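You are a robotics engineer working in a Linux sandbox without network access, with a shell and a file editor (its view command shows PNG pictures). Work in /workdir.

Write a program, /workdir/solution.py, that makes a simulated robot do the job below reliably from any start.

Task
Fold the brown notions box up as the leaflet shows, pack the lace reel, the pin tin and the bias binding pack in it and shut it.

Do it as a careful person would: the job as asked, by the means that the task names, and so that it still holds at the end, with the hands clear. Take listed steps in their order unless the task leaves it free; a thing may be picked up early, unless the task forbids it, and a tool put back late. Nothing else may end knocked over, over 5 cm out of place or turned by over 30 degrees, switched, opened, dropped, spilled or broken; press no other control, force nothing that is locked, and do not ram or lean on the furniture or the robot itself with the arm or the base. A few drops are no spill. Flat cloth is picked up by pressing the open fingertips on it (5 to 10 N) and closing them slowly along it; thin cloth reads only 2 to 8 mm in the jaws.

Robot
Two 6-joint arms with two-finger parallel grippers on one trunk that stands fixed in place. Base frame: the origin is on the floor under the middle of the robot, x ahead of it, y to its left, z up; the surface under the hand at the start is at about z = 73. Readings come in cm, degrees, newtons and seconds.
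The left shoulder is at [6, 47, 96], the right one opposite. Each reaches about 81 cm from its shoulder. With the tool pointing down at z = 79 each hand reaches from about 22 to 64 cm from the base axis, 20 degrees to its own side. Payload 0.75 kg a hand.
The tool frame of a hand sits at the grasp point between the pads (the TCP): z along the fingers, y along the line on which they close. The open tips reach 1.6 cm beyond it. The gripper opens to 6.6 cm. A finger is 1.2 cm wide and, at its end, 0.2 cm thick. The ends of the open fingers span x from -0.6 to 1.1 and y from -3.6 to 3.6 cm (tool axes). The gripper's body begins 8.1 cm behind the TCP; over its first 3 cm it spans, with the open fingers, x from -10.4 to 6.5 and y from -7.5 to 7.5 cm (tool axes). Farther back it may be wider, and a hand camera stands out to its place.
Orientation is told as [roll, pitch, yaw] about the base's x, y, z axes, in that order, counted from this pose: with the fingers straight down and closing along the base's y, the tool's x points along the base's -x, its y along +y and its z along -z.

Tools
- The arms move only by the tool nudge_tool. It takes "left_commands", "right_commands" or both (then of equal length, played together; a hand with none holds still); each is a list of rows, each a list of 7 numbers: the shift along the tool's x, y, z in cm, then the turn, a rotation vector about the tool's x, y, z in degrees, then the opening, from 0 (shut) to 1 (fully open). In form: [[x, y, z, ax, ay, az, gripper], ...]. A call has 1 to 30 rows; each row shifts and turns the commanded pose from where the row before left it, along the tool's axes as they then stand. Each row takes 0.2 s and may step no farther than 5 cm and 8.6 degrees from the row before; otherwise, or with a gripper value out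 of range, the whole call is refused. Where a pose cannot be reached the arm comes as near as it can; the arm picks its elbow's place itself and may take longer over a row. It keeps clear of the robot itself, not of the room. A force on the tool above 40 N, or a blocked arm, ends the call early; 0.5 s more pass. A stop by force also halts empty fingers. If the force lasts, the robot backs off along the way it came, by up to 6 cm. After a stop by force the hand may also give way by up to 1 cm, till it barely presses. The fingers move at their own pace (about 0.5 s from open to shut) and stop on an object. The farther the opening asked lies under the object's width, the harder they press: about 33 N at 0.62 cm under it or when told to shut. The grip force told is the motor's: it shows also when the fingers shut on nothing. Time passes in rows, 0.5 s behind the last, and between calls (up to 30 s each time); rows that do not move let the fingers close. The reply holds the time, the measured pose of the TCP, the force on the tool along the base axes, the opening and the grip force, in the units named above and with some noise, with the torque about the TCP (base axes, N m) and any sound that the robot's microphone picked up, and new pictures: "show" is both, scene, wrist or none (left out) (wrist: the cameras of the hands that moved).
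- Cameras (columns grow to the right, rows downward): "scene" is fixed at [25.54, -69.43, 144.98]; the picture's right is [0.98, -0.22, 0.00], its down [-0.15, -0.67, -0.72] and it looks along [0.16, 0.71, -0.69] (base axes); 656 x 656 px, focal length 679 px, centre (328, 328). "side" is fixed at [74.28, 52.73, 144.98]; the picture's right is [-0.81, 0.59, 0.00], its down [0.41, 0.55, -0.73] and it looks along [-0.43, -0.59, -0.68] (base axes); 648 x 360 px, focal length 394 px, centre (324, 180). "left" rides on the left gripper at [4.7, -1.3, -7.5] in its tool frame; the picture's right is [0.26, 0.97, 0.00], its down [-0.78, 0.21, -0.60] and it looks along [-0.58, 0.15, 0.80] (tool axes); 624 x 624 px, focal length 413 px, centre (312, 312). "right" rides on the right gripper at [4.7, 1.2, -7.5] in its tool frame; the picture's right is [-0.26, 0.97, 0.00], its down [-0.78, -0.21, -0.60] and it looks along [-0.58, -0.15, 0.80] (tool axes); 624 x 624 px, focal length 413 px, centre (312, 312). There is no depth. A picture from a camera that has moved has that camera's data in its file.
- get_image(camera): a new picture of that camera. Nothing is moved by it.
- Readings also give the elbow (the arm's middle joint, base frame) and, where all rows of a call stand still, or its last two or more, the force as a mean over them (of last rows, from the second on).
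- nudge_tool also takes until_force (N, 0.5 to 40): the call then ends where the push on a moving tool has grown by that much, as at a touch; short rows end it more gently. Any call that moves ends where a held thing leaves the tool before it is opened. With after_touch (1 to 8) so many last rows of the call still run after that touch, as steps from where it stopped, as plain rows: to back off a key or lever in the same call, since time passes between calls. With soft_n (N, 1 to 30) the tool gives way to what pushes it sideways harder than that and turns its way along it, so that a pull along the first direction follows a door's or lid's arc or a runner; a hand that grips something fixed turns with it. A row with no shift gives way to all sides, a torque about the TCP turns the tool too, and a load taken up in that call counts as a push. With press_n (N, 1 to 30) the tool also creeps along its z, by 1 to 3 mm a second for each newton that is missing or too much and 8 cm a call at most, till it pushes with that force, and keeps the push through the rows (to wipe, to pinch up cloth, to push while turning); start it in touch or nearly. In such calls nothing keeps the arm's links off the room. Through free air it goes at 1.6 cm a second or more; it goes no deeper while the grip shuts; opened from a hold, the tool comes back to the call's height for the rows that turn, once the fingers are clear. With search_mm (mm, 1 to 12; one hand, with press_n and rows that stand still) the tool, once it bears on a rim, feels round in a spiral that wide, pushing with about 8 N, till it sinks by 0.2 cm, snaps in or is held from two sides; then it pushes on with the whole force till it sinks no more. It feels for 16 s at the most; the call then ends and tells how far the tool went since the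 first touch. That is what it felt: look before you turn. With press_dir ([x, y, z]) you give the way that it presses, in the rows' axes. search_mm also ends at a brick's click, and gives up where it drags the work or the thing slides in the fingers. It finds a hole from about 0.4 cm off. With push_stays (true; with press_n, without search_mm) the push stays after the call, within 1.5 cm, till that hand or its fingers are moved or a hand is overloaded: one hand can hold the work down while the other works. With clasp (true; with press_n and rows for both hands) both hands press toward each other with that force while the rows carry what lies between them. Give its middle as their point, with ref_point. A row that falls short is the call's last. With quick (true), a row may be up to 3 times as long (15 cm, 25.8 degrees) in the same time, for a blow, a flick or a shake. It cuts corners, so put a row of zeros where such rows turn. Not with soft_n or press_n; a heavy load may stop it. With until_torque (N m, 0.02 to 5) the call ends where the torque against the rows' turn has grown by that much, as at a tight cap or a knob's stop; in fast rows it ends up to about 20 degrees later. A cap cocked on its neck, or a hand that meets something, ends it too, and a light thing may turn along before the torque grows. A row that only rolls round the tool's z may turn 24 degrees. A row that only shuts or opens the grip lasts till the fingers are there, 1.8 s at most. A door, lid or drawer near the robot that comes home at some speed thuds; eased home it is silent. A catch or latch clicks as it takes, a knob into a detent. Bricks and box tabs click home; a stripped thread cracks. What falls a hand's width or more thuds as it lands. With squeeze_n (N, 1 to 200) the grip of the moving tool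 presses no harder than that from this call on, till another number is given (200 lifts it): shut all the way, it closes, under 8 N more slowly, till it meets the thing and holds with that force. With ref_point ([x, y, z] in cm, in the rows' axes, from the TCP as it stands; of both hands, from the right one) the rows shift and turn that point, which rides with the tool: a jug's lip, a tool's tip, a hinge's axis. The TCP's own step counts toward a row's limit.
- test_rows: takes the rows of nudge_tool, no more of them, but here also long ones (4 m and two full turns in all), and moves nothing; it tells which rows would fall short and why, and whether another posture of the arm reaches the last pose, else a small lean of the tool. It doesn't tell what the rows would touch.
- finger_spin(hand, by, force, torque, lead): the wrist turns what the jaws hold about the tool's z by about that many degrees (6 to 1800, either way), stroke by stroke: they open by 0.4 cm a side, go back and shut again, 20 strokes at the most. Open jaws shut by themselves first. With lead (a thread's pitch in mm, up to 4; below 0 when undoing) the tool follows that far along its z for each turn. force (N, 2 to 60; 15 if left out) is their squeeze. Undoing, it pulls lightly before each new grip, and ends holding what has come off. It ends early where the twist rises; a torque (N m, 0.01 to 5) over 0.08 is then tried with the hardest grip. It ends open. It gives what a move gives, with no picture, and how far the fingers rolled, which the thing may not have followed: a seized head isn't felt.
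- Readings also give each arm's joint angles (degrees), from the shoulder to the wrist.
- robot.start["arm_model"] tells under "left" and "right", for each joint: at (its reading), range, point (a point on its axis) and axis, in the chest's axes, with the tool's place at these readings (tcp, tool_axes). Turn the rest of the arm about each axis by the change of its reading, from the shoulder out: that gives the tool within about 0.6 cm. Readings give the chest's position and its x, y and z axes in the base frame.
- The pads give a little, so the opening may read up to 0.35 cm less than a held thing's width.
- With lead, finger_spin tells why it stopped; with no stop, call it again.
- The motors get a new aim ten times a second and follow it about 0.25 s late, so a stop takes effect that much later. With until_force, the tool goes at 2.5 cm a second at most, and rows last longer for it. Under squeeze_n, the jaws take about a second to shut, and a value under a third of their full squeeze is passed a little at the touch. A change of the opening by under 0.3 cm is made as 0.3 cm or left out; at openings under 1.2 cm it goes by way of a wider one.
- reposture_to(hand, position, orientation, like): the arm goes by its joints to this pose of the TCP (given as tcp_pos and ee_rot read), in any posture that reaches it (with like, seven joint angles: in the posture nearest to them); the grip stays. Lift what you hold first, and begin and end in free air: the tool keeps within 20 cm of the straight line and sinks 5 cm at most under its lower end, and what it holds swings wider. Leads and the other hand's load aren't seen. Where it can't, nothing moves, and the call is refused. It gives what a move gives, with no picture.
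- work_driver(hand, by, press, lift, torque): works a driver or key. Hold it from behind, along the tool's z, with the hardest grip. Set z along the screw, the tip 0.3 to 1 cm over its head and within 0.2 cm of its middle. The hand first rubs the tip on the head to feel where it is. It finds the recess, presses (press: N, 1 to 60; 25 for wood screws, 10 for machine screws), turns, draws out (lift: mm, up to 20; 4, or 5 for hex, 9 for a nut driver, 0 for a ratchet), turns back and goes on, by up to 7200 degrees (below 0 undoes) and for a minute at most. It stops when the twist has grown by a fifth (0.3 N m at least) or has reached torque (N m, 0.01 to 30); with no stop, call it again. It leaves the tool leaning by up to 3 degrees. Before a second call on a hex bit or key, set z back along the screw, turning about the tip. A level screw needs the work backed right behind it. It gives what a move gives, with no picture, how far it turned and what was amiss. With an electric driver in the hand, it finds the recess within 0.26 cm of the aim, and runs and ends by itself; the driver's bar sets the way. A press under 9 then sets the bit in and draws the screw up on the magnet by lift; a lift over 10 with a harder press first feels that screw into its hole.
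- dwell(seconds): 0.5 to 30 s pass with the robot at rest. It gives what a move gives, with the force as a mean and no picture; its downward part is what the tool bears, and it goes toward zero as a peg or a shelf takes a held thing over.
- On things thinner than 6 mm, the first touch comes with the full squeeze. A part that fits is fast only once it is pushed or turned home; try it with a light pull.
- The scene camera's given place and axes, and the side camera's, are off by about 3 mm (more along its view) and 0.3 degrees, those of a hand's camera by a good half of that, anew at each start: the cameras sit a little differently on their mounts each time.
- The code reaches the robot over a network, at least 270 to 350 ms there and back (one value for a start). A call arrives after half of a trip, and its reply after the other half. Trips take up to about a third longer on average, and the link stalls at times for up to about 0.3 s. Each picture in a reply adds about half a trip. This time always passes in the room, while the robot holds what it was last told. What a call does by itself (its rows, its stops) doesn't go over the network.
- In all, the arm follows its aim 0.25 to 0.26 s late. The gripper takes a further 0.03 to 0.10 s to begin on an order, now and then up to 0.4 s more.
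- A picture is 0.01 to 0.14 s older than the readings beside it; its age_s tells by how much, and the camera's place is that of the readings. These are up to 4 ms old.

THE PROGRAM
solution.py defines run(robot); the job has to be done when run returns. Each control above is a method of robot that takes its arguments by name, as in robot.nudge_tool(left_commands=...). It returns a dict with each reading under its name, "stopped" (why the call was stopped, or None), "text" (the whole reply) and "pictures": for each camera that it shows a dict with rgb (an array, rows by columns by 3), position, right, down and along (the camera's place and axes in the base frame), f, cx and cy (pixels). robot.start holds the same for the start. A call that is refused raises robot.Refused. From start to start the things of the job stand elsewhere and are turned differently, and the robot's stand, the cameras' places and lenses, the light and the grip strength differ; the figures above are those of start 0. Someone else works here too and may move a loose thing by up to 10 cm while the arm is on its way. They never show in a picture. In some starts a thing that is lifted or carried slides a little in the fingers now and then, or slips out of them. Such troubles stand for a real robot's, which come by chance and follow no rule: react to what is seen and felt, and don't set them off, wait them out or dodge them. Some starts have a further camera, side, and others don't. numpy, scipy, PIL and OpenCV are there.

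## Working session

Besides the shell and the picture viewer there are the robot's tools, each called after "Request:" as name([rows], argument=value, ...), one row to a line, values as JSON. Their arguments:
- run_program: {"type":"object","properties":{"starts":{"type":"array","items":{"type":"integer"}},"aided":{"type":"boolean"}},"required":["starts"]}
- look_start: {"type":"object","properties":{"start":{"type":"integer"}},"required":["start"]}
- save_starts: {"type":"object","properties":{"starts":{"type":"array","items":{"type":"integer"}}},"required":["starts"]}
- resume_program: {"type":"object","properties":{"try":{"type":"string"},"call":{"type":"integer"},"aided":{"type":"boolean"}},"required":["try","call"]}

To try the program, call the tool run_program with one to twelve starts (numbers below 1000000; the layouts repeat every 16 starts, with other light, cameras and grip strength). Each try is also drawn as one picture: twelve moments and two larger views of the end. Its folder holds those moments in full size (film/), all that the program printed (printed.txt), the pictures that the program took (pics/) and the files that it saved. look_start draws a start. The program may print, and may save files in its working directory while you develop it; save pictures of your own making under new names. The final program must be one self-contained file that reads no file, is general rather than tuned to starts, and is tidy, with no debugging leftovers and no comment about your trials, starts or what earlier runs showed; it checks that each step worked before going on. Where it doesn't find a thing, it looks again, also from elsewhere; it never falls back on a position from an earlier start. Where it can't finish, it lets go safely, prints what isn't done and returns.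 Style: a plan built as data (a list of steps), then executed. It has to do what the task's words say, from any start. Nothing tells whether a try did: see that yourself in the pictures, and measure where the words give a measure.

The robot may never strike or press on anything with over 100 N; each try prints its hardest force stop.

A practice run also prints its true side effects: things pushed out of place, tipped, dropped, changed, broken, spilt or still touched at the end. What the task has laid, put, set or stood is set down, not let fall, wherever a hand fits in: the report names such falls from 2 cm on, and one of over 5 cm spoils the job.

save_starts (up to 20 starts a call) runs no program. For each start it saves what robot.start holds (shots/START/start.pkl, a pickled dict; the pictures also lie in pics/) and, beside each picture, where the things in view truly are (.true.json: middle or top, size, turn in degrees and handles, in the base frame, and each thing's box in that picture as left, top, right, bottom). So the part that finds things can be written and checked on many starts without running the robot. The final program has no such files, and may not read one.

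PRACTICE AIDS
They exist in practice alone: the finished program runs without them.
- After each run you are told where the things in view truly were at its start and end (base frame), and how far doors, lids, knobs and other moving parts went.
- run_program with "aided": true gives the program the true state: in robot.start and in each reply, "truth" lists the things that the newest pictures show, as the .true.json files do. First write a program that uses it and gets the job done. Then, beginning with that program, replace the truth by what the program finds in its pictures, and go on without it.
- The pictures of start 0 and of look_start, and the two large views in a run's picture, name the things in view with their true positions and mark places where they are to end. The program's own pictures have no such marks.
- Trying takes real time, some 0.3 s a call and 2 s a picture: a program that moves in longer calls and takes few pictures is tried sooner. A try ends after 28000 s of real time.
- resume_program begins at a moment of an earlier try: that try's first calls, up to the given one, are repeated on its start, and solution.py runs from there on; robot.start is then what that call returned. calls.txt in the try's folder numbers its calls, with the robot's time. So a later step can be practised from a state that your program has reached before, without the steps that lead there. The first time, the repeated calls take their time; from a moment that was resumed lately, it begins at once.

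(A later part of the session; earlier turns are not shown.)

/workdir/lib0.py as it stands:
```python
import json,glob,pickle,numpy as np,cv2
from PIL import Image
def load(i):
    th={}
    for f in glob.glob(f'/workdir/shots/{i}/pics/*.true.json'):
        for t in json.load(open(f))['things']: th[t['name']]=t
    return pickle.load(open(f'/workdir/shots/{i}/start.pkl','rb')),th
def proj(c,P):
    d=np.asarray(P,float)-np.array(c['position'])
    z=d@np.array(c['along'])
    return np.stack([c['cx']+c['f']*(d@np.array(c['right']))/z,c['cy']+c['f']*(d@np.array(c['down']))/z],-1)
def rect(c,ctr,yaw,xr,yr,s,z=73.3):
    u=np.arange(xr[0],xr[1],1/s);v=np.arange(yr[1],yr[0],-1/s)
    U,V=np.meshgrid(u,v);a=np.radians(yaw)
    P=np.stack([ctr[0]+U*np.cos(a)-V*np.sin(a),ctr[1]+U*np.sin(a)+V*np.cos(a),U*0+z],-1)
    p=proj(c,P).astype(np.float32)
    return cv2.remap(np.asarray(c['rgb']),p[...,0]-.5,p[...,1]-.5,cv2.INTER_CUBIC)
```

Request:
run_program(starts=[9], aided=true)

```text
start 9: the program ran to its end; ended at 58 s after 26 calls; force stops 0; side effects: none; picture: runs/012_start9/film.png
truly, at the start (base frame, cm): brown notions box middle [44.6, -11.6, 73.1], turned 3.0 degrees; lace reel middle [44.2, 34.4, 73.9], turned -4.0 degrees; brown notions box inside top [44.6, -11.4, 73.3], turned 3.0 degrees; pin tin middle [34.6, -34.6, 73.9], turned 95.0 degrees; bias binding pack middle [32.8, 25.2, 73.8], turned -43.0 degrees; brown notions box left front ear middle [34.0, -21.6, 73.1], turned to -0.0 degrees (shut 90.0, open 0.0); brown notions box left side middle [33.5, -12.1, 73.1], turned to 0.0 degrees (shut 90.0, open 0.0); brown notions box front wall middle [45.0, -20.9, 73.1], turned to -0.0 degrees (shut 90.0, open 0.0); brown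 notions box wall top middle [45.1, -23.6, 73.1], turned to -0.0 degrees (shut 90.0, open 0.0); brown notions box inner wall middle [45.3, -26.3, 73.1], turned to 0.0 degrees (shut 90.0, open 0.0); brown notions box lid flap middle [43.4, 14.9, 73.1], turned to 0.0 degrees (shut 90.0, open 0.0); brown notions box left back ear middle [33.1, -2.8, 73.1], turned to 0.0 degrees (shut 90.0, open 0.0); brown notions box back wall middle [44.2, -2.3, 73.1], turned to -0.0 degrees (shut 90.0, open 0.0); brown notions box left lid wing middle [33.8, 6.4, 73.1], turned to 0.0 degrees (shut 90.0, open 0.0); brown notions box lid middle [43.8, 6.5, 73.1], turned to -0.0 degrees (shut 90.0, open 0.0); brown notions box right front ear middle [56.1, -20.6, 73.1], turned to -0.0 degrees (shut 90.0, open 0.0)
truly, at the end (base frame, cm): brown notions box middle [46.6, -11.0, 73.2], turned 2.0 degrees; lace reel middle [44.2, 34.4, 73.9], turned -4.0 degrees; brown notions box inside top [46.6, -10.8, 73.3], turned 2.0 degrees; pin tin middle [34.6, -34.6, 73.9], turned 95.0 degrees; bias binding pack middle [32.8, 25.2, 73.8], turned -43.0 degrees; brown notions box left side middle [35.5, -11.4, 73.2], turned to 0.1 degrees (shut 90.0, open 0.0); brown notions box left front ear middle [35.9, -20.9, 73.2], turned to 0.0 degrees (shut 90.0, open 0.0); brown notions box left back ear middle [35.2, -2.2, 73.2], turned to 0.1 degrees (shut 90.0, open 0.0); brown notions box front wall middle [46.9, -20.3, 73.2], turned to 0.0 degrees (shut 90.0, open 0.0); brown notions box back wall middle [46.3, -1.7, 73.2], turned to -0.0 degrees (shut 90.0, open 0.0); brown notions box wall top middle [47.0, -23.1, 73.2], turned to -0.0 degrees (shut 90.0, open 0.0); brown notions box inner wall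 middle [47.1, -25.8, 73.2], turned to -0.0 degrees (shut 90.0, open 0.0); brown notions box left lid wing middle [35.9, 7.0, 73.2], turned to 0.0 degrees (shut 90.0, open 0.0); brown notions box right side middle [57.7, -10.6, 73.2], turned to 0.0 degrees (shut 90.0, open 0.0); brown notions box lid middle [45.9, 7.1, 73.2], turned to -0.0 degrees (shut 90.0, open 0.0); brown notions box right front ear middle [58.0, -20.1, 73.2], turned to 0.0 degrees (shut 90.0, open 0.0)
truly, parts that move: brown notions box left front ear turns from 90 (shut) to 0 (open) degrees: -0 at the start, -0 to -0 on the way, 0 at the end; brown notions box left side turns from 90 (shut) to 0 (open) degrees: 0 at the start, 0 to 0.1 on the way, 0.1 at the end; brown notions box front wall turns from 90 (shut) to 0 (open) degrees: -0 at the start, -0 to -0 on the way, 0 at the end; brown notions box wall top turns from 90 (shut) to 0 (open) degrees: -0 at the start, -0 to -0 on the way, -0 at the end; brown notions box inner wall turns from 90 (shut) to 0 (open) degrees: 0 at the start, 0 to 0 on the way, -0 at the end; brown notions box lid flap turns from 90 (shut) to 0 (open) degrees: 0 at the start, 0 to 0 on the way, 0 at the end; brown notions box left back ear turns from 90 (shut) to 0 (open) degrees: 0 at the start, 0 to 0.1 on the way, 0.1 at the end; brown notions box back wall turns from 90 (shut) to 0 (open) degrees: -0 at the start, -0 to -0 on the way, -0 at the end
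#6 t=12 r e=[0.01 0.12 0.61] er=[-0.  -0.4  0.2] F=[-7. -8. 15.] w=6.58
#7 t=15 r e=[0.05 0.41 0.69] er=[ 0.6 -0.5 -0. ] F=[-8. -6. 11.] w=5.72
    [8] [45.3, -11.3, 73.1] 2.0 0 
#9 t=17 r e=[-0.14  0.45  0.59] er=[ 0.4  0.1 -0.1] F=[2. 2. 2.] w=6.5
    [10] [45.4, -11.3, 73.1] 2.0 0 
#11 t=19 r e=[ 0.03 -0.13 -0.21] er=[-0.4 -0.1 -0.2] F=[ 2.  2. -6.] w=6.6
    [12] [45.5, -11.3, 73.2] 2.0 0 
    [13] [45.5, -11.3, 73.2] 2.0 0 
#17 t=40 r e=[-0.    0.09  0.91] er=[ 0.2 -0.4  0.4] F=[-11. -12.  21.] w=6.6
#18 t=43 r e=[0.13 0.54 0.99] er=[ 0.5 -0.7 -0.2] F=[-8. -5. 14.] w=5.49
    [19] [46.4, -11.0, 73.1] 2.0 0 
#20 t=45 r e=[-0.13  0.59  0.96] er=[ 0.3 -0.1 -0.3] F=[6. 6. 3.] w=6.47
    [21] [46.6, -11.0, 73.1] 2.0 0 
#22 t=47 r e=[ 0.1   0.02 -0.03] er=[ 0.  -0.1 -0.2] F=[ 8.  7. -5.] w=6.58
    [23] [46.6, -11.0, 73.2] 2.0 0 
    [24] [46.6, -11.0, 73.2] 2.0 0
```

```bash
cd /workdir; python3 -c "
from lib0 import *
ims=[]
for i in range(16):
    d,th=load(i)
    s=3.6
    A=[rect(d['pictures'][c],(0,0),-90,(-62,62),(5,90),s,73.0) for c in('scene','side')]
    im=np.where((A[0].sum(2)>0)[...,None],A[0],A[1]).copy()
    for x in range(10,90,10): cv2.line(im,(0,int((90-x)*s)),(999,int((90-x)*s)),(255,255,0) if x==30 else (255,255,255),1) if x in(20,30,60) else 0
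    cv2.line(im,(int(62*s),0),(int(62*s),999),(255,255,255),1)
    cv2.putText(im,str(i),(3,20),0,.7,(255,0,0),2);ims.append(im)
Image.fromarray(np.vstack([np.hstack(ims[i:i+4]) for i in range(0,16,4)])).save('tmp/a.png')
names=set()
for i in range(16):
    d,th=load(i)
    print(i,[(n,t.get('centre'),t.get('size'),t.get('yaw')) for n,t in th.items() if 'leaf' in n or 'table' in n or 'bench' in n]);names|=set(th)
print([n for n in names if 'notions' not in n])
"
```

```text
0 []
1 []
2 []
3 []
4 []
5 []
6 []
7 []
8 []
9 []
10 []
11 []
12 []
13 []
14 []
15 []
['bias binding pack', 'folded red blouse', 'pin tin', 'lace reel']
```

View /workdir/tmp/a.png

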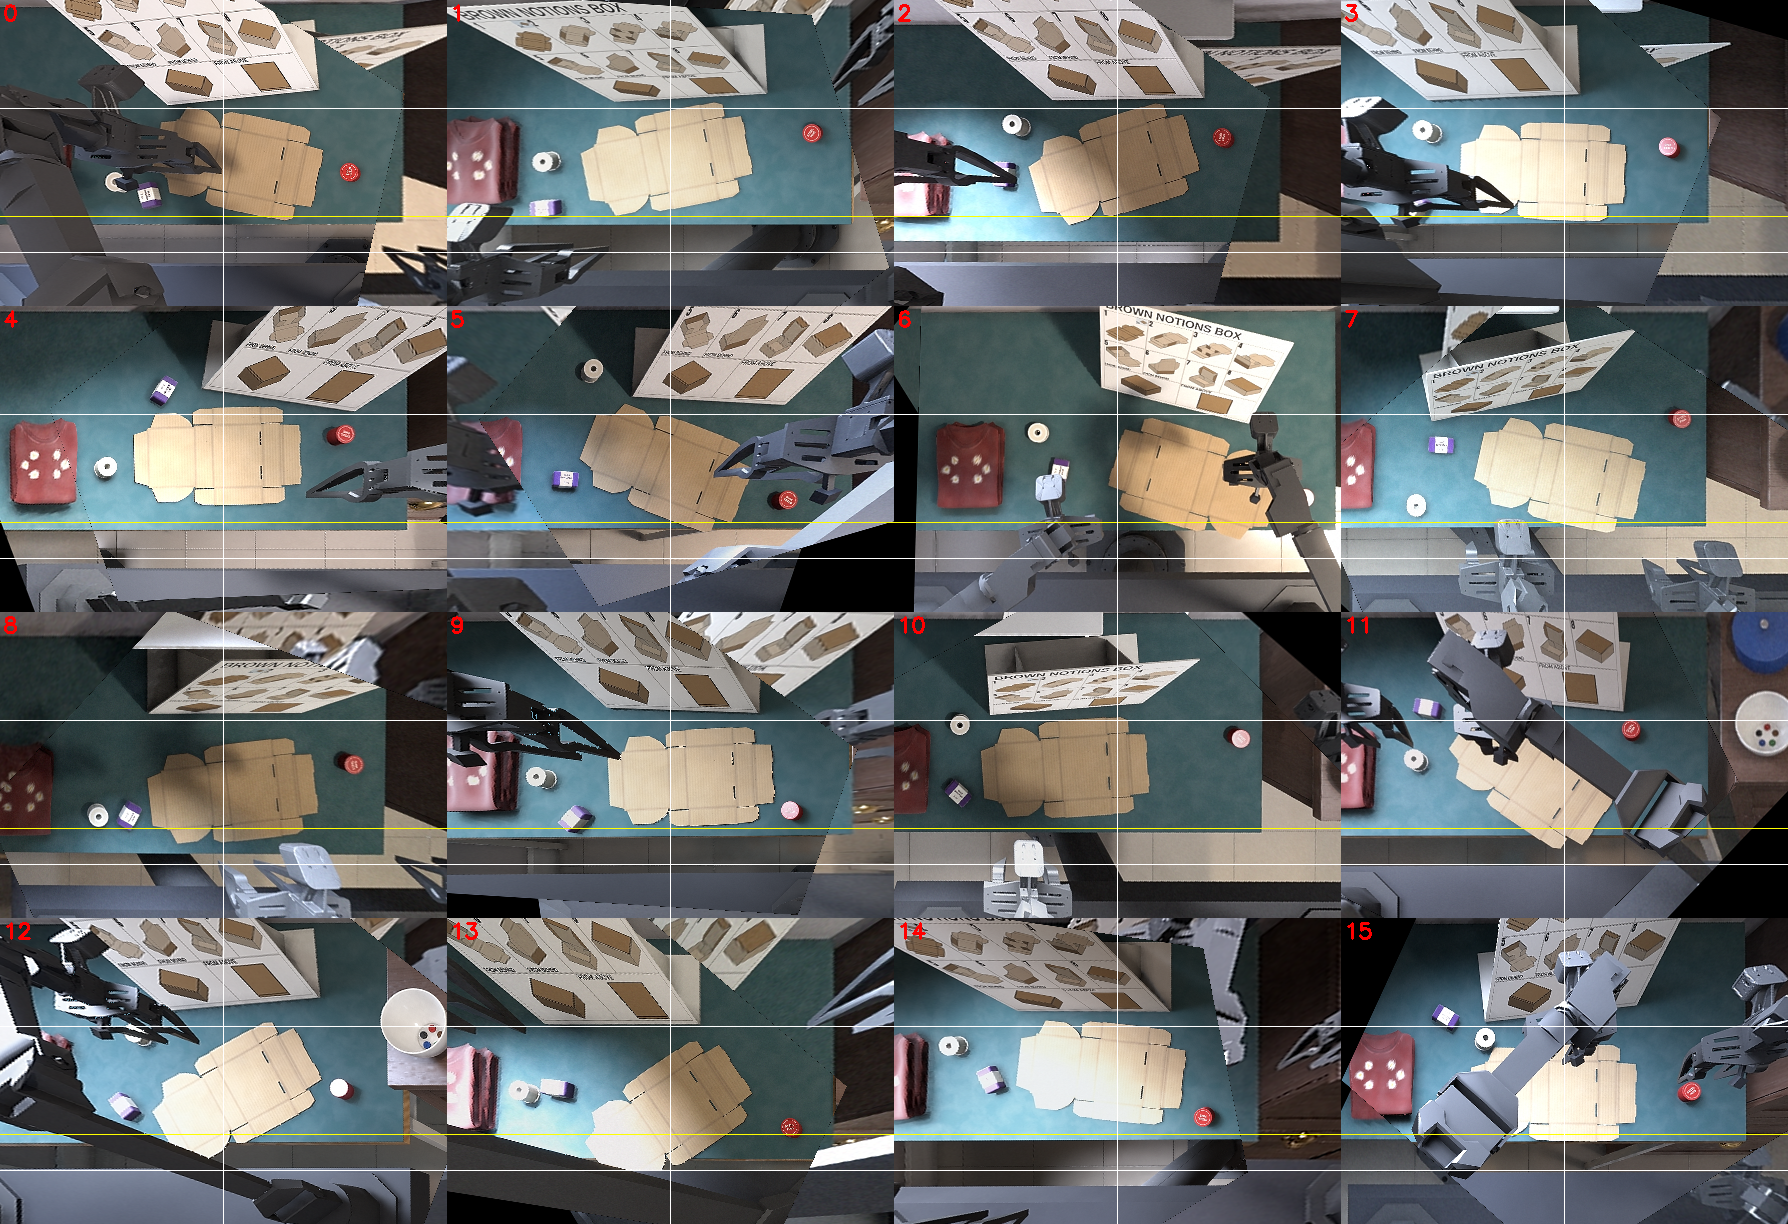

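```bash
cd /workdir; ls; cat dev/base.py; cat dev/kin.py; cat dev/mot.py
```

```text
dev
lib0.py
mk.sh
pics
plot.py
runs
sheet.py
shots
solution.py
start0
tmp
import numpy as np, cv2, pickle, json
from scipy.spatial.transform import Rotation as Rot
np.set_printoptions(precision=2, suppress=True, linewidth=200)
R0=np.diag([-1.,1.,-1.])
def eul(e): return Rot.from_euler('xyz',e,degrees=True).as_matrix()@R0
def rv(v): return Rot.from_rotvec(v,degrees=True).as_matrix()
def logr(R): return Rot.from_matrix(R).as_rotvec(degrees=True)
def unit(v):
    v=np.asarray(v,float); return v/np.linalg.norm(v)
def frame(z,y):
    z=unit(z); y=np.asarray(y,float); y=unit(y-z*(y@z)); return np.column_stack([np.cross(y,z),y,z])
class Bot:
    def __init__(s,robot,cmd=None):
        s.r=robot; s.last=robot.start; s.n=0
        s.cmd={h:s.pose(h) for h in('left','right')} if cmd is None else cmd
        s.g={h:min(1,s.last[h+'_width']/6.6) for h in('left','right')}
        s.rd=dict(robot.start)
    def pose(s,h):
        rd=getattr(s,'rd',s.last)
        return np.array(rd[h+'_tcp_pos']),eul(rd[h+'_ee_rot'])
    def take(s,r):
        s.last=r; s.rd.update(r); s.n+=1; return r
    def rows(s,h,way,step=2.5,turn=6):
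        p,R=s.cmd[h]; out=[]; g=s.g[h]
        for w in way:
            q=p if w[0] is None else np.asarray(w[0],float); Q=R if w[1] is None else w[1]
            g=g if len(w)<3 or w[2] is None else w[2]
            d=logr(R.T@Q); n=max(1,int(np.ceil(max(np.linalg.norm(q-p)/step,np.linalg.norm(d)/turn)-1e-6)))
            dp=(q-p)/n
            for i in range(n):
                out.append([*(R.T@dp),*(d/n),g]); R=R@rv(d/n)
            p=q
        return out,(p,R),g
    def go(s,left=None,right=None,step=2.5,turn=6,log=True,**kw):
        pl={h:s.rows(h,w,step,turn) for h,w in(('left',left),('right',right)) if w}
        n=max(len(v[0]) for v in pl.values())
        for h,v in pl.items(): v[0].extend([[0,0,0,0,0,0,v[2]]]*(n-len(v[0])))
        for i in range(0,n,30):
            r=s.take(s.r.nudge_tool(**{h+'_commands':[[float(x) for x in row] for row in v[0][i:i+30]] for h,v in pl.items()},**kw))
            if r['stopped']: break
        for h,v in pl.items():
            s.cmd[h]=v[1]; s.g[h]=v[2]
            if log: s.tell(h)
        if r['stopped']: print('  STOP',r['stopped'])
        return r
    def tell(s,h):
        p,R=s.pose(h); c,C=s.cmd[h]
        print(f"#{s.n} t={s.rd['time_s']:.1f} {h[0]} p={p} e={p-c} er={logr(R@C.T)} F={np.array(s.rd[h+'_ft_force'])} w={s.rd[h+'_width']}")
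    def pic(s,cam):
        r=s.take(s.r.get_image(camera=cam)); return r['pictures'][cam]
    def truth(s):
        t=s.last.get('truth'); 
        if t is None: return {}
        if isinstance(t,dict): t=t.get('things',t)
        return {x['name'].replace('brown notions box','').strip() or 'box':x for x in t}
SHORT={'left side':'LS','right side':'RS','left front ear':'LF','right front ear':'RF','left back ear':'LB','right back ear':'RB','front wall':'FW','wall top':'WT','inner wall':'IW','back wall':'BW','lid':'LID','left lid wing':'LW','right lid wing':'RW','lid flap':'FL'}
def show(b,cam='scene',tag=''):
    b.pic(cam); t=b.truth(); x=t.get('box',{})
    print('  ',tag,f'[{b.n}]',x.get('centre'),x.get('yaw'),x.get('tilt'),' '.join(f"{v}={t[k]['now']:.0f}" for k,v in SHORT.items() if k in t and abs(t[k]['now'])>.6))
    return t
def rep(b,h,p,R):
    e=Rot.from_matrix(R@R0).as_euler('xyz',degrees=True)
    b.take(b.r.reposture_to(hand=h,position=[float(x) for x in p],orientation=[float(x) for x in e])); b.cmd[h]=(np.array(p,float),R)
import numpy as np
from base import eul,logr  #X
SIDE={'left':1,'right':-1}
def Ry(a):
    c,s=np.cos(np.radians(a)),np.sin(np.radians(a)); return np.array([[c,0,s],[0,1,0],[-s,0,c]])
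def Rz(a):
    c,s=np.cos(np.radians(a)),np.sin(np.radians(a)); return np.array([[c,-s,0],[s,c,0],[0,0,1]])
def Rx(a):
    c,s=np.cos(np.radians(a)),np.sin(np.radians(a)); return np.array([[1,0,0],[0,c,-s],[0,s,c]])
TOOL=19.97
def shoulder(h): return np.array([6.,47.*SIDE[h],96.])
def chain(h,q):
    S=shoulder(h); A=Rz(q[0]); B=A@Ry(q[1]); E=S+B@[5.955,0,30]; C=B@Ry(q[2]); W=E+30*C[:,2]
    D=C@Rz(q[3]); F=D@Ry(q[4]); R=F@Rz(q[5])
    return W+TOOL*R[:,2],R,np.array([S,S,E,E,W,W]),np.array([A[:,2],A[:,1],A[:,1],C[:,2],D[:,1],R[:,2]])
def fk(h,q): return chain(h,q)[:2]
def jac(h,q):
    p,R,P,A=chain(h,q); return np.vstack([np.cross(A,p-P).T,A.T])
def qread(h,rd):
    q=np.array(rd[h+'_joint angles'],float)[[0,1,3,4,5,6]]; return q*[-SIDE[h],1,1,-SIDE[h],1,-SIDE[h]]
LO=np.array([-175,-104,2,-175,-105,-175.]); HI=np.array([175,70,178,175,126,175.])
def ik(h,p,R,near=None):
    w=np.asarray(p)-TOOL*R[:,2]-shoulder(h); a=np.degrees(np.arctan2(w[1],w[0])); r=np.hypot(w[0],w[1]); d=np.hypot(r,w[2]); U=np.hypot(5.955,30); o=np.degrees(np.arctan2(5.955,30))
    c=(d*d-U*U-900)/(60*U)
    if abs(c)>1: return None
    e=np.arccos(c); b=np.degrees(np.arctan2(r,w[2])-np.arctan2(30*np.sin(e),U+30*np.cos(e)))-o; e=np.degrees(e)+o
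    M=(Rz(a)@Ry(b+e)).T@R; t=np.degrees(np.arccos(np.clip(M[2,2],-1,1)))
    f=np.degrees(np.arctan2(M[1,2],M[0,2])); g=np.degrees(np.arctan2(M[2,1],-M[2,0]))
    wr=lambda x:(x+180)%360-180
    Q=[np.array([a,b,e,f,t,g]),np.array([a,b,e,wr(f+180),-t,wr(g+180)])]
    return Q[0] if near is None else min(Q,key=lambda q:np.abs(q-near).sum())
def qfuse(h,rd):
    q=qread(h,rd);p,R=fk(h,q);J=jac(h,q);J[:3]*=np.pi/180
    A=np.vstack([J[:3]/.012,J[3:]/.03,np.eye(6)/.03]);y=np.r_[(rd[h+'_tcp_pos']-p)/.012,logr(eul(rd[h+'_ee_rot'])@R.T)/.03,np.zeros(6)]
    return q+np.linalg.lstsq(A,y,rcond=None)[0]
CAL={(4,'left'):[-.9,-.23,.47,.1,-2.12,-.9],(4,'right'):[-.88,.3,-.42,.36,2.1,.16],(9,'left'):[.59,-.13,.33,-1.18,.07,1.61],(9,'right'):[1.1,.01,.17,-2.07,-1.11,2.33]}
def lag(h,q,s):
    p,R,P,A=chain(h,q); t=np.zeros(6)
    for k,c,m in((1,(P[1]+P[2])/2,.8),(2,(P[2]+P[4])/2,.7),(4,P[4]+R[:,2]*7,.9)):
        for j in(1,2):
            if j<=k: t[j]+=np.cross((c-P[j])/100,[0,0,-9.81*m])@A[j]
    return np.array([0,-.145*t[1],-.11*t[2],0,0,0])+s*np.array([.12,.35+.055*abs(t[1]),.3,.15,.2,.15])
class Arm:
    def __init__(a,h,rd,off):
        a.h=h; a.off=np.array(off,float); a.sync(rd); a.g=min(1,rd[h+'_width']/6.6)
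    def sync(a,rd):
        a.q=qfuse(a.h,rd); a.aim=(np.array(rd[a.h+'_tcp_pos']),eul(rd[a.h+'_ee_rot'])); a.s=np.zeros(6)
    def want(a): return fk(a.h,a.q+a.off)
    def solve(a,p,R):
        q=ik(a.h,p,R,a.q+a.off)
        if q is None or (q<LO+1).any() or (q>HI-1).any() or q[2]<20: raise RuntimeError(f'unreachable {a.h} {p} {q}')
        return q-a.off
    def row(a,q,g):
        a.s=np.clip(a.s+(q-a.q)/.12,-1,1); a.q=q; a.g=g
        p,R=fk(a.h,q+lag(a.h,q,a.s)); P,Q=a.aim; a.aim=(p,R)
        return [float(x) for x in(*(Q.T@(p-P)),*logr(Q.T@R),g)]
class Rob:
    def __init__(s,robot,st,box=None):
        s.r=robot; s.rd=dict(robot.start); s.last=robot.start; s.n=0; s.box=box
        s.arm={h:Arm(h,s.rd,CAL[st,h]) for h in SIDE}
    def anchor(s,h,p=None,R=None):
        a=s.arm[h]; q=qfuse(h,s.rd)
        if p is not None: a.q=q; q2=a.solve(np.asarray(p,float),R); a.s=np.clip((q2-q)/.12,-1,1); q=q2
        a.q=q; p,R=fk(h,q+lag(h,q,a.s)); e=Rot.from_matrix(R@R0).as_euler('xyz',degrees=True); k=-SIDE[h]
        s.take(s.r.reposture_to(hand=h,position=[float(x) for x in p],orientation=[float(x) for x in e],like=[float(x) for x in(k*q[0],q[1],0,q[2],k*q[3],q[4],k*q[5])])); a.aim=(p,R)
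    take=Bot.take; pic=Bot.pic; truth=Bot.truth
    def true(s,h): return fk(h,qfuse(h,s.rd)+s.arm[h].off)
    def go(s,left=None,right=None,step=2.5,turn=5,log=True,joint=False,**kw):
        W={h:w for h,w in(('left',left),('right',right)) if w}; rows={h:[] for h in W}
        for i in range(max(map(len,W.values()))):
            seg={}; n=1
            for h,w in W.items():
                a=s.arm[h]; p,R=a.want(); x=w[min(i,len(w)-1)]
                p2=p if x[0] is None else np.asarray(x[0],float); R2=R if x[1] is None else x[1]; g=a.g if len(x)<3 or x[2] is None else min(1,x[2]/6.6)
                d=logr(R.T@R2); seg[h]=(p,R,p2,d,g,a.q,a.solve(p2,R2) if joint else None)
                n=max(n,np.linalg.norm(p2-p)/step,np.linalg.norm(d)/turn)
                if joint: n=max(n,np.abs(seg[h][6]-a.q).max()/turn*1.2)
            n=int(np.ceil(n-1e-6))
            for k in range(1,n+1):
                for h,(p,R,p2,d,g,q1,q2) in seg.items():
                    a=s.arm[h]; rows[h].append(a.row(q1+(q2-q1)*k/n if joint else a.solve(p+(p2-p)*k/n,R@rv(d*k/n)),g))
        for i in range(0,len(next(iter(rows.values()))),30):
            r=s.take(s.r.nudge_tool(**{h+'_commands':v[i:i+30] for h,v in rows.items()},**kw))
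            extra=[l for l in r['text'].split('\n') if not l.startswith(('left_','right_','time_s','chest','left joints','right joints'))]
            if extra: print('   TXT',extra)
            if r['stopped']:
                for h in W: s.arm[h].sync(s.rd)
                break
        if log:
            for h in W: s.tell(h)
        return r
    def tell(s,h):
        p,R=s.true(h); c,C=s.arm[h].want()
        print(f"#{s.n} t={s.rd['time_s']:.0f} {h[0]} e={(p-c).round(2)} er={logr(R@C.T).round(1)} F={np.array(s.rd[h+'_ft_force']).round(0)} w={s.rd[h+'_width']}")
    def B(s,u,v,z): return Rz(s.box[2])@[u,v,0]+[s.box[0],s.box[1],73+z]
    def look(s,cam,tag=''):
        t=show(s,cam,tag)
        M={'box':(0,0),'front wall':(0,-9.3),'back wall':(0,9.3),'lid':(0,18.1),'inner wall':(0,-14.75)}
        if 'box' in t:
            ax=[np.array(t[k]['axis'][:2])*sg for k,sg in(('front wall',-1),('back wall',1)) if k in t]
            y=t['box']['yaw']
            if ax: v=np.mean(ax,0); y=(y+np.degrees(np.arctan2(v[1],v[0])))/2
            s.box=np.array([*t['box']['centre'][:2],y])
        return t
```

```bash
cd /workdir; cat dev/e6.py; cat dev/fit0.py; cat mk.sh; cat sheet.py; ls runs
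```

```text
def run(robot):
    b=Rob(robot,9,[44.59,-11.59,2.57]); h='right'
    b.anchor('left',[30,36,100],eul([0,0,0])); b.anchor(h,[35,-18,92],eul([0,0,30]))
    for press,w1,w2,turn in((-.6,6.1,5.8,3),(-.9,5.9,5.6,4)):
        Z=Rz(b.box[2]); D=Z@eul([0,0,90]); B0=b.B(0,0,0)
        def P(a,w,u,z,sg,v=-1):
            Q=Z@Ry(a)@Z.T; return (B0+Z@[u,v,z]+Q@Z@[sg*w/2,0,1.6],Q@D,w)
        b.go(right=[P(-8,6.6,-14.2,6,1)],joint=True,log=0)
        b.go(right=[P(-8,6.6,-14.2,1,1),P(-8,6.6,-14.2,.05,1)],step=1,log=0)
        b.go(right=[P(-8,6.6,-13.0,.05,1)],step=.4,log=0)
        b.go(right=[P(-2.6,6.6,-13.0,.0,1),P(-2,6.6,-13.0,press,1)],step=.3,turn=2)
        z=press+.25
        b.go(right=[P(-2,w1,-6.6,z,-1)]*2+[P(4,w1,-6.6,z,-1),P(10,w2,-6.6,z,-1),P(30,w2,-6.6,z,-1)],step=1,turn=turn); t=b.look(h)
        p,R,_=P(30,w2,-6.6,z,-1)
        b.go(right=[(p+[0,0,.3],R,6.6)]*3); b.look(h)
        b.go(right=[(p+[0,0,6],R,6.6)]); t=b.look(h)
        robot.dwell(seconds=10);t=b.look(h)
        if t['left side']['now']>2: break
import numpy as np,cv2,pickle,sys
from scipy.spatial.transform import Rotation as Rot
from scipy.optimize import least_squares
from scipy.ndimage import map_coordinates
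from PIL import Image
np.set_printoptions(precision=2, suppress=True, linewidth=200)
HALF=[(6.6,28.5),(7.7,24.5),(8.2,24.5),(8.2,23.7),(12.2,22.2),(12.2,16.5),(11.4,14.8),(10.4,13.4),(9.3,12.5),(8.2,12.1),(8.2,11.7),(8.8,11.7),(8.8,12),(12.3,12),(13.3,10.1),(13.3,6.6),(13.45,6.6),(13.45,-6.6),(13.3,-6.6),(13.3,-10.5),(12.3,-12.5),(8.8,-12.5),(8.8,-11.7),(8.3,-11.7),(8.1,-17.1),(6.6,-17.1),(6.4,-17.4),(3.2,-17.4),(3,-17.1)]
def outline(H):
    H=np.array(H); return np.vstack([H,(H*[-1,1])[::-1]])
def samples(O,ds=.3):
    P=[];N=[];I=[]
    for i,(a,b) in enumerate(zip(O,np.roll(O,-1,0))):
        L=np.linalg.norm(b-a)
        if L<.9: continue
        for t in np.arange(.3,L-.25,ds):
            P.append(a+(b-a)*t/L); d=(b-a)/L; N.append([-d[1],d[0]]); I.append(i)
    return np.array(P),np.array(N),np.array(I)
def camT(c):
    R=np.column_stack([c['right'],c['down'],c['along']]); return np.array(c['position'],float),Rot.from_matrix(R).as_matrix()
def pr(c,p,R,P):
    d=(P-p)@R; return d[...,:2]/d[...,2:]*c['f']+[c['cx']-.5,c['cy']-.5]
def cardness(rgb):
    a=cv2.GaussianBlur(rgb.astype(np.float32),(0,0),.7)
    return (a[...,0]-a[...,1]*.5-a[...,2]*.5)/(a.sum(2)/3+20)
def fit(c,ctr,yaw,H=HALF,z=73.2):
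    P,N,I=samples(outline(H)); B=Rot.from_euler('z',yaw,degrees=True).as_matrix()
    W=np.c_[P,np.zeros(len(P))]@B.T+[ctr[0],ctr[1],z]; WN=np.c_[N,np.zeros(len(P))]@B.T
    p0,R0=camT(c); x=np.zeros(6); C=cardness(c['rgb']); G=cv2.GaussianBlur(c['rgb'].astype(np.float32),(0,0),.7)
    def T(x): return p0+x[:3],Rot.from_rotvec(x[3:],degrees=True).as_matrix()@R0
    for rad in(40,25,12,6,4,3):
        q=pr(c,*T(x),W); n=pr(c,*T(x),W+.05*WN)-q; n/=np.linalg.norm(n,axis=1)[:,None]
        s=np.arange(-rad-5,rad+5.01,.5); S=q[:,None]+n[:,None]*s[None,:,None]
        sm=lambda A:map_coordinates(A,[S[...,1],S[...,0]],order=1,cval=np.nan)
        v=sm(C); gr=sm(G[...,1]-G[...,0]); r=sm(G[...,0])
        k=np.arange(10,len(s)-10); sc=(r[:,k-1]-r[:,k+1]); good=(v[:,k-8]>.05)&(gr[:,k+9]>4)
        sc=np.where(good,np.nan_to_num(sc),0); j=sc.argmax(1); ok=sc.max(1)>5
        e=q+n*s[k][j][:,None]
        f=lambda x:np.r_[((pr(c,*T(x),W[ok])-e[ok])*n[ok]).sum(1),x[:3]/3,x[3:]/8]
        x=least_squares(f,x,loss='cauchy',f_scale=max(.7,rad/6)).x
    res=f(x)[:-6]
    return x,T(x),ok,res,I
if __name__=='__main__':
    L=pickle.load(open('runs/003_start4/log.pkl','rb')); ims=[]; out=[]
    for d in L[1:]:
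        h=list(d['pictures'])[0]; c=d['pictures'][h]
        x,(p,R),ok,res,I=fit(c,[48.43,-3.0],1.2)
        p0,R0=camT(c); tcp=np.array(d[h+'_tcp_pos']); dt=p+R@R0.T@(tcp-p0)-tcp
        print(h,np.array(d[h+'_joint angles']),'dtcp',dt,'drot',x[3:],ok.sum(),np.round(np.median(abs(res)),2))
        out.append((h,c,p,R,ok.sum(),np.median(abs(res))))
        im=c['rgb'].copy(); O=outline(HALF); B=Rot.from_euler('z',1.2,degrees=True).as_matrix()
        q=pr(c,p,R,np.c_[O,np.zeros(len(O))]@B.T+[48.43,-3,73.2]); cv2.polylines(im,[np.int32(q*16)],True,(255,0,255),1,cv2.LINE_AA,4); ims.append(cv2.resize(im,(312,312),interpolation=cv2.INTER_AREA))
    Image.fromarray(np.vstack([np.hstack(ims[i:i+6]) for i in(0,6,12)])).save('tmp/a.png'); pickle.dump(out,open('tmp/fits.pkl','wb'))
#!/bin/bash
cd /workdir; cat dev/base.py dev/kin.py "$@" | grep -v '#X$' > solution.py
import sys,glob,cv2,numpy as np
from PIL import Image
# sheet.py run pattern cols size [from to]
run,pat,cols,sz=sys.argv[1],sys.argv[2],int(sys.argv[3]),int(sys.argv[4])
d=glob.glob(f'/workdir/runs/{int(run):03d}_*')[0] if run.isdigit() else run
fs=sorted(f for p in pat.split(',') for f in glob.glob(f'{d}/pics/*{p}*.png'))
if len(sys.argv)>5: fs=[f for f in fs if int(sys.argv[5])<=int(f.split('/')[-1].split('_')[0])<=int(sys.argv[6])]
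ims=[]
for f in fs:
    a=np.array(Image.open(f).convert('RGB')); k=sz/max(a.shape[:2]); a=cv2.resize(a,None,fx=k,fy=k,interpolation=cv2.INTER_AREA)
    o=np.zeros((sz,sz,3),np.uint8); o[:a.shape[0],:a.shape[1]]=a[:sz,:sz]; cv2.putText(o,f.split('/')[-1][:-4],(3,14),0,.5,(255,255,0),1); ims.append(o)
while len(ims)%cols: ims.append(ims[0]*0)
Image.fromarray(np.vstack([np.hstack(ims[i:i+cols]) for i in range(0,len(ims),cols)])).save('/workdir/tmp/s.png')
002_start4
003_start4
004_start4
005_start4
006_start4
007_start4
007_start9
008_start9
009_start9
010_start9
011_start9
012_start9
```

View /workdir/start0/pics/000_scene.png

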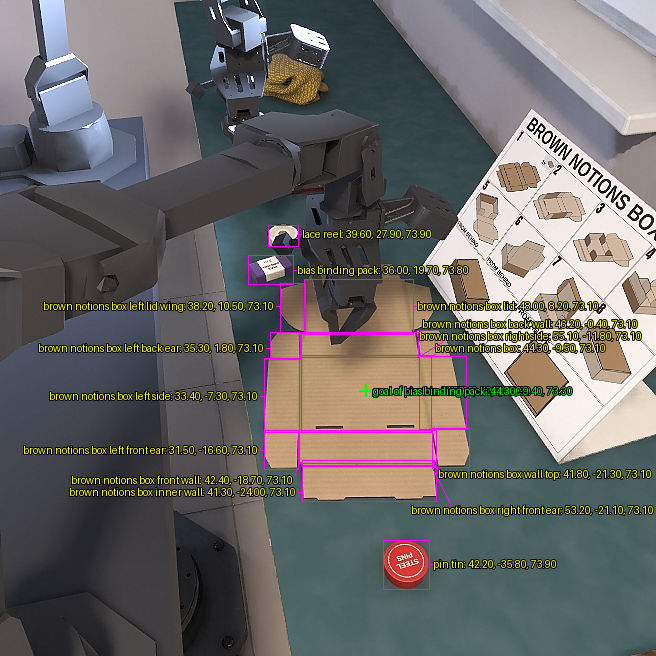

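```bash
cd /workdir; for r in 008 009 010 011 012; do echo == $r; grep -v TXT runs/${r}_start9/printed.txt | cut -c1-170 | tail -28; done; ls dev
```

```text
== 008
[40.2 35.3 75.8  9.6 55.6 30.2]
== 009
#2 t=7 r e=[0.29 0.32 0.91] er=[ 0.9 -0.7 -0.3] F=[ 1. -1.  3.] w=6.6
#3 t=9 r e=[0.36 0.36 0.87] er=[ 0.9 -0.9 -0. ] F=[1. 1. 4.] w=6.6
#4 t=10 r e=[0.23 0.22 0.63] er=[ 0.5 -0.5  0. ] F=[-4. -6.  4.] w=6.6
    [5] [44.6, -11.6, 73.1] 3.0 0 
#6 t=12 r e=[0.35 0.45 0.73] er=[ 0.7 -0.8  0. ] F=[-7. -6.  3.] w=5.9
    [7] [45.2, -11.6, 73.2] 3.0 0 
#8 t=14 r e=[0.41 0.41 0.78] er=[ 0.8 -1.   0.2] F=[-7. -7.  3.] w=5.9
    [9] [45.2, -11.6, 73.2] 3.0 0 
#10 t=16 r e=[0.48 0.38 0.77] er=[ 0.9 -1.   0.1] F=[-7. -7.  2.] w=5.9
    [11] [45.2, -11.6, 73.2] 3.0 0 
#12 t=18 r e=[0.36 0.46 0.84] er=[ 0.6 -1.2  0.3] F=[-8. -6.  3.] w=5.9
    [13] [45.2, -11.6, 73.2] 3.0 0 
#14 t=20 r e=[0.36 0.39 0.84] er=[ 0.7 -1.2  0.3] F=[-9. -8.  4.] w=5.59
    [15] [45.2, -11.6, 73.2] 3.0 0 
#16 t=23 r e=[0.44 0.31 0.75] er=[ 0.8 -0.9 -0.1] F=[-11.  -9.   4.] w=5.59
    [17] [45.2, -11.6, 73.2] 3.0 0 
#18 t=25 r e=[0.41 0.34 0.84] er=[ 0.7 -0.7 -0.2] F=[-9. -7.  4.] w=6.55
    [19] [45.2, -11.5, 73.1] 3.0 0 
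#20 t=27 r e=[0.37 0.28 0.69] er=[ 0.6 -0.9 -0.2] F=[13. 10. -4.] w=6.6
    [21] [45.2, -11.6, 73.2] 3.0 0 
    [22] [45.2, -11.6, 73.2] 3.0 0 
== 010
#3 t=7 r e=[ 0.03 -0.07 -0.08] er=[-0.1  0.  -0.1] F=[-1. -1.  3.] w=6.6
#4 t=8 r e=[ 0.02 -0.01  0.08] er=[-0.  -0.2  0.1] F=[ 1. -0.  4.] w=6.6
#5 t=9 r e=[ 0.   -0.03  0.43] er=[-0.  -0.1  0.2] F=[-6. -7. 16.] w=6.6
    [6] [44.6, -11.6, 73.1] 3.0 0 
#7 t=11 r e=[-0.45  0.08  0.37] er=[-0.3  0.3  0.9] F=[-7. -6. 12.] w=5.95
    [8] [44.7, -11.6, 73.2] 3.0 0 
#9 t=13 r e=[-0.24  0.28  0.37] er=[ 0.2 -0.2  0.3] F=[-9. -7. 10.] w=5.85
    [10] [44.9, -11.5, 73.1] 2.0 0 
#11 t=15 r e=[-0.23  0.24  0.38] er=[ 0.1 -0.2  0.1] F=[-9. -8. 10.] w=5.85
    [12] [45.1, -11.4, 73.1] 2.0 0 
#13 t=18 r e=[-0.22  0.29  0.43] er=[-0. -0. -0.] F=[-9. -8. 10.] w=5.8
    [14] [45.3, -11.3, 73.1] 2.0 0 
#15 t=20 r e=[-0.27  0.29  0.49] er=[-0.   0.2  0. ] F=[-11.  -8.   8.] w=5.62
    [16] [45.4, -11.2, 73.1] 2.0 0 
#17 t=22 r e=[-0.28  0.25  0.51] er=[ 0.  -0.1 -0. ] F=[-12.  -9.  10.] w=5.59
    [18] [45.5, -11.2, 73.1] 2.0 0 
#19 t=24 r e=[-0.32  0.44  0.78] er=[-0.1  0.2  0. ] F=[-14.  -9.  12.] w=6.42
    [20] [45.8, -11.0, 73.1] 3.0 0 
#21 t=26 r e=[ 0.04 -0.23 -0.08] er=[-0.1  0.2 -0.2] F=[ 6.  5. -5.] w=6.58
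    [22] [45.8, -11.0, 73.2] 3.0 0 
    [23] [45.8, -11.0, 73.2] 3.0 0 
== 011
#4 t=8 r e=[-0.14 -0.08 -0.06] er=[-0.2  0.1  0.5] F=[-0. -2.  4.] w=6.6
#5 t=10 r e=[-0.24  0.03 -0.04] er=[-0.1  0.1  0.3] F=[-7. -7.  4.] w=6.6
    [6] [44.7, -11.6, 73.2] 3.0 0 
#7 t=12 r e=[-0.04  0.09  0.32] er=[-0.1 -0.1 -0.1] F=[-7. -7.  9.] w=6.58
    [8] [44.9, -11.5, 73.1] 3.0 0 
#9 t=14 r e=[0.01 0.13 0.35] er=[-0.  -0.1 -0.1] F=[-7. -7. 10.] w=6.24
    [10] [45.1, -11.5, 73.1] 3.0 0 
#11 t=16 r e=[0.02 0.15 0.35] er=[ 0.1 -0.4 -0.1] F=[-8. -8.  9.] w=6.21
    [12] [45.1, -11.5, 73.1] 3.0 0 LS=6
#13 t=18 r e=[0.1  0.18 0.37] er=[ 0.2 -0.5 -0. ] F=[-8. -7.  8.] w=6.06
    [14] [45.1, -11.5, 73.1] 3.0 0 
#15 t=20 r e=[0.09 0.2  0.39] er=[ 0.4 -0.6  0.2] F=[-7. -7.  7.] w=6.06
    [16] [45.1, -11.5, 73.1] 3.0 0 
#17 t=23 r e=[0.04 0.24 0.44] er=[ 0.1 -0.3 -0. ] F=[-9. -7.  8.] w=5.69
    [18] [45.0, -11.5, 73.1] 2.0 0 
#19 t=25 r e=[0.06 0.25 0.5 ] er=[ 0.4 -0.4 -0.1] F=[-10.  -7.   9.] w=5.69
    [20] [45.0, -11.5, 73.1] 2.0 0 
#21 t=27 r e=[-0.12  0.26  0.73] er=[ 0.2  0.3 -0.2] F=[-10.  -8.  12.] w=6.42
    [22] [45.1, -11.5, 73.1] 2.0 0 
#23 t=29 r e=[-0.01 -0.07 -0.18] er=[-0.2  0.1 -0.2] F=[ 6.  5. -5.] w=6.58
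    [24] [45.1, -11.5, 73.2] 2.0 0 
    [25] [45.1, -11.5, 73.2] 2.0 0 
== 012
#6 t=12 r e=[0.01 0.12 0.61] er=[-0.  -0.4  0.2] F=[-7. -8. 15.] w=6.58
#7 t=15 r e=[0.05 0.41 0.69] er=[ 0.6 -0.5 -0. ] F=[-8. -6. 11.] w=5.72
    [8] [45.3, -11.3, 73.1] 2.0 0 
#9 t=17 r e=[-0.14  0.45  0.59] er=[ 0.4  0.1 -0.1] F=[2. 2. 2.] w=6.5
    [10] [45.4, -11.3, 73.1] 2.0 0 
#11 t=19 r e=[ 0.03 -0.13 -0.21] er=[-0.4 -0.1 -0.2] F=[ 2.  2. -6.] w=6.6
    [12] [45.5, -11.3, 73.2] 2.0 0 
    [13] [45.5, -11.3, 73.2] 2.0 0 
#17 t=40 r e=[-0.    0.09  0.91] er=[ 0.2 -0.4  0.4] F=[-11. -12.  21.] w=6.6
#18 t=43 r e=[0.13 0.54 0.99] er=[ 0.5 -0.7 -0.2] F=[-8. -5. 14.] w=5.49
    [19] [46.4, -11.0, 73.1] 2.0 0 
#20 t=45 r e=[-0.13  0.59  0.96] er=[ 0.3 -0.1 -0.3] F=[6. 6. 3.] w=6.47
    [21] [46.6, -11.0, 73.1] 2.0 0 
#22 t=47 r e=[ 0.1   0.02 -0.03] er=[ 0.  -0.1 -0.2] F=[ 8.  7. -5.] w=6.58
    [23] [46.6, -11.0, 73.2] 2.0 0 
    [24] [46.6, -11.0, 73.2] 2.0 0 
an1.py
an2.py
an3.py
base.py
e1.py
e2.py
e3.py
e4.py
e5.py
e6.py
fit0.py
fitlib.py
kin.py
mot.py
```

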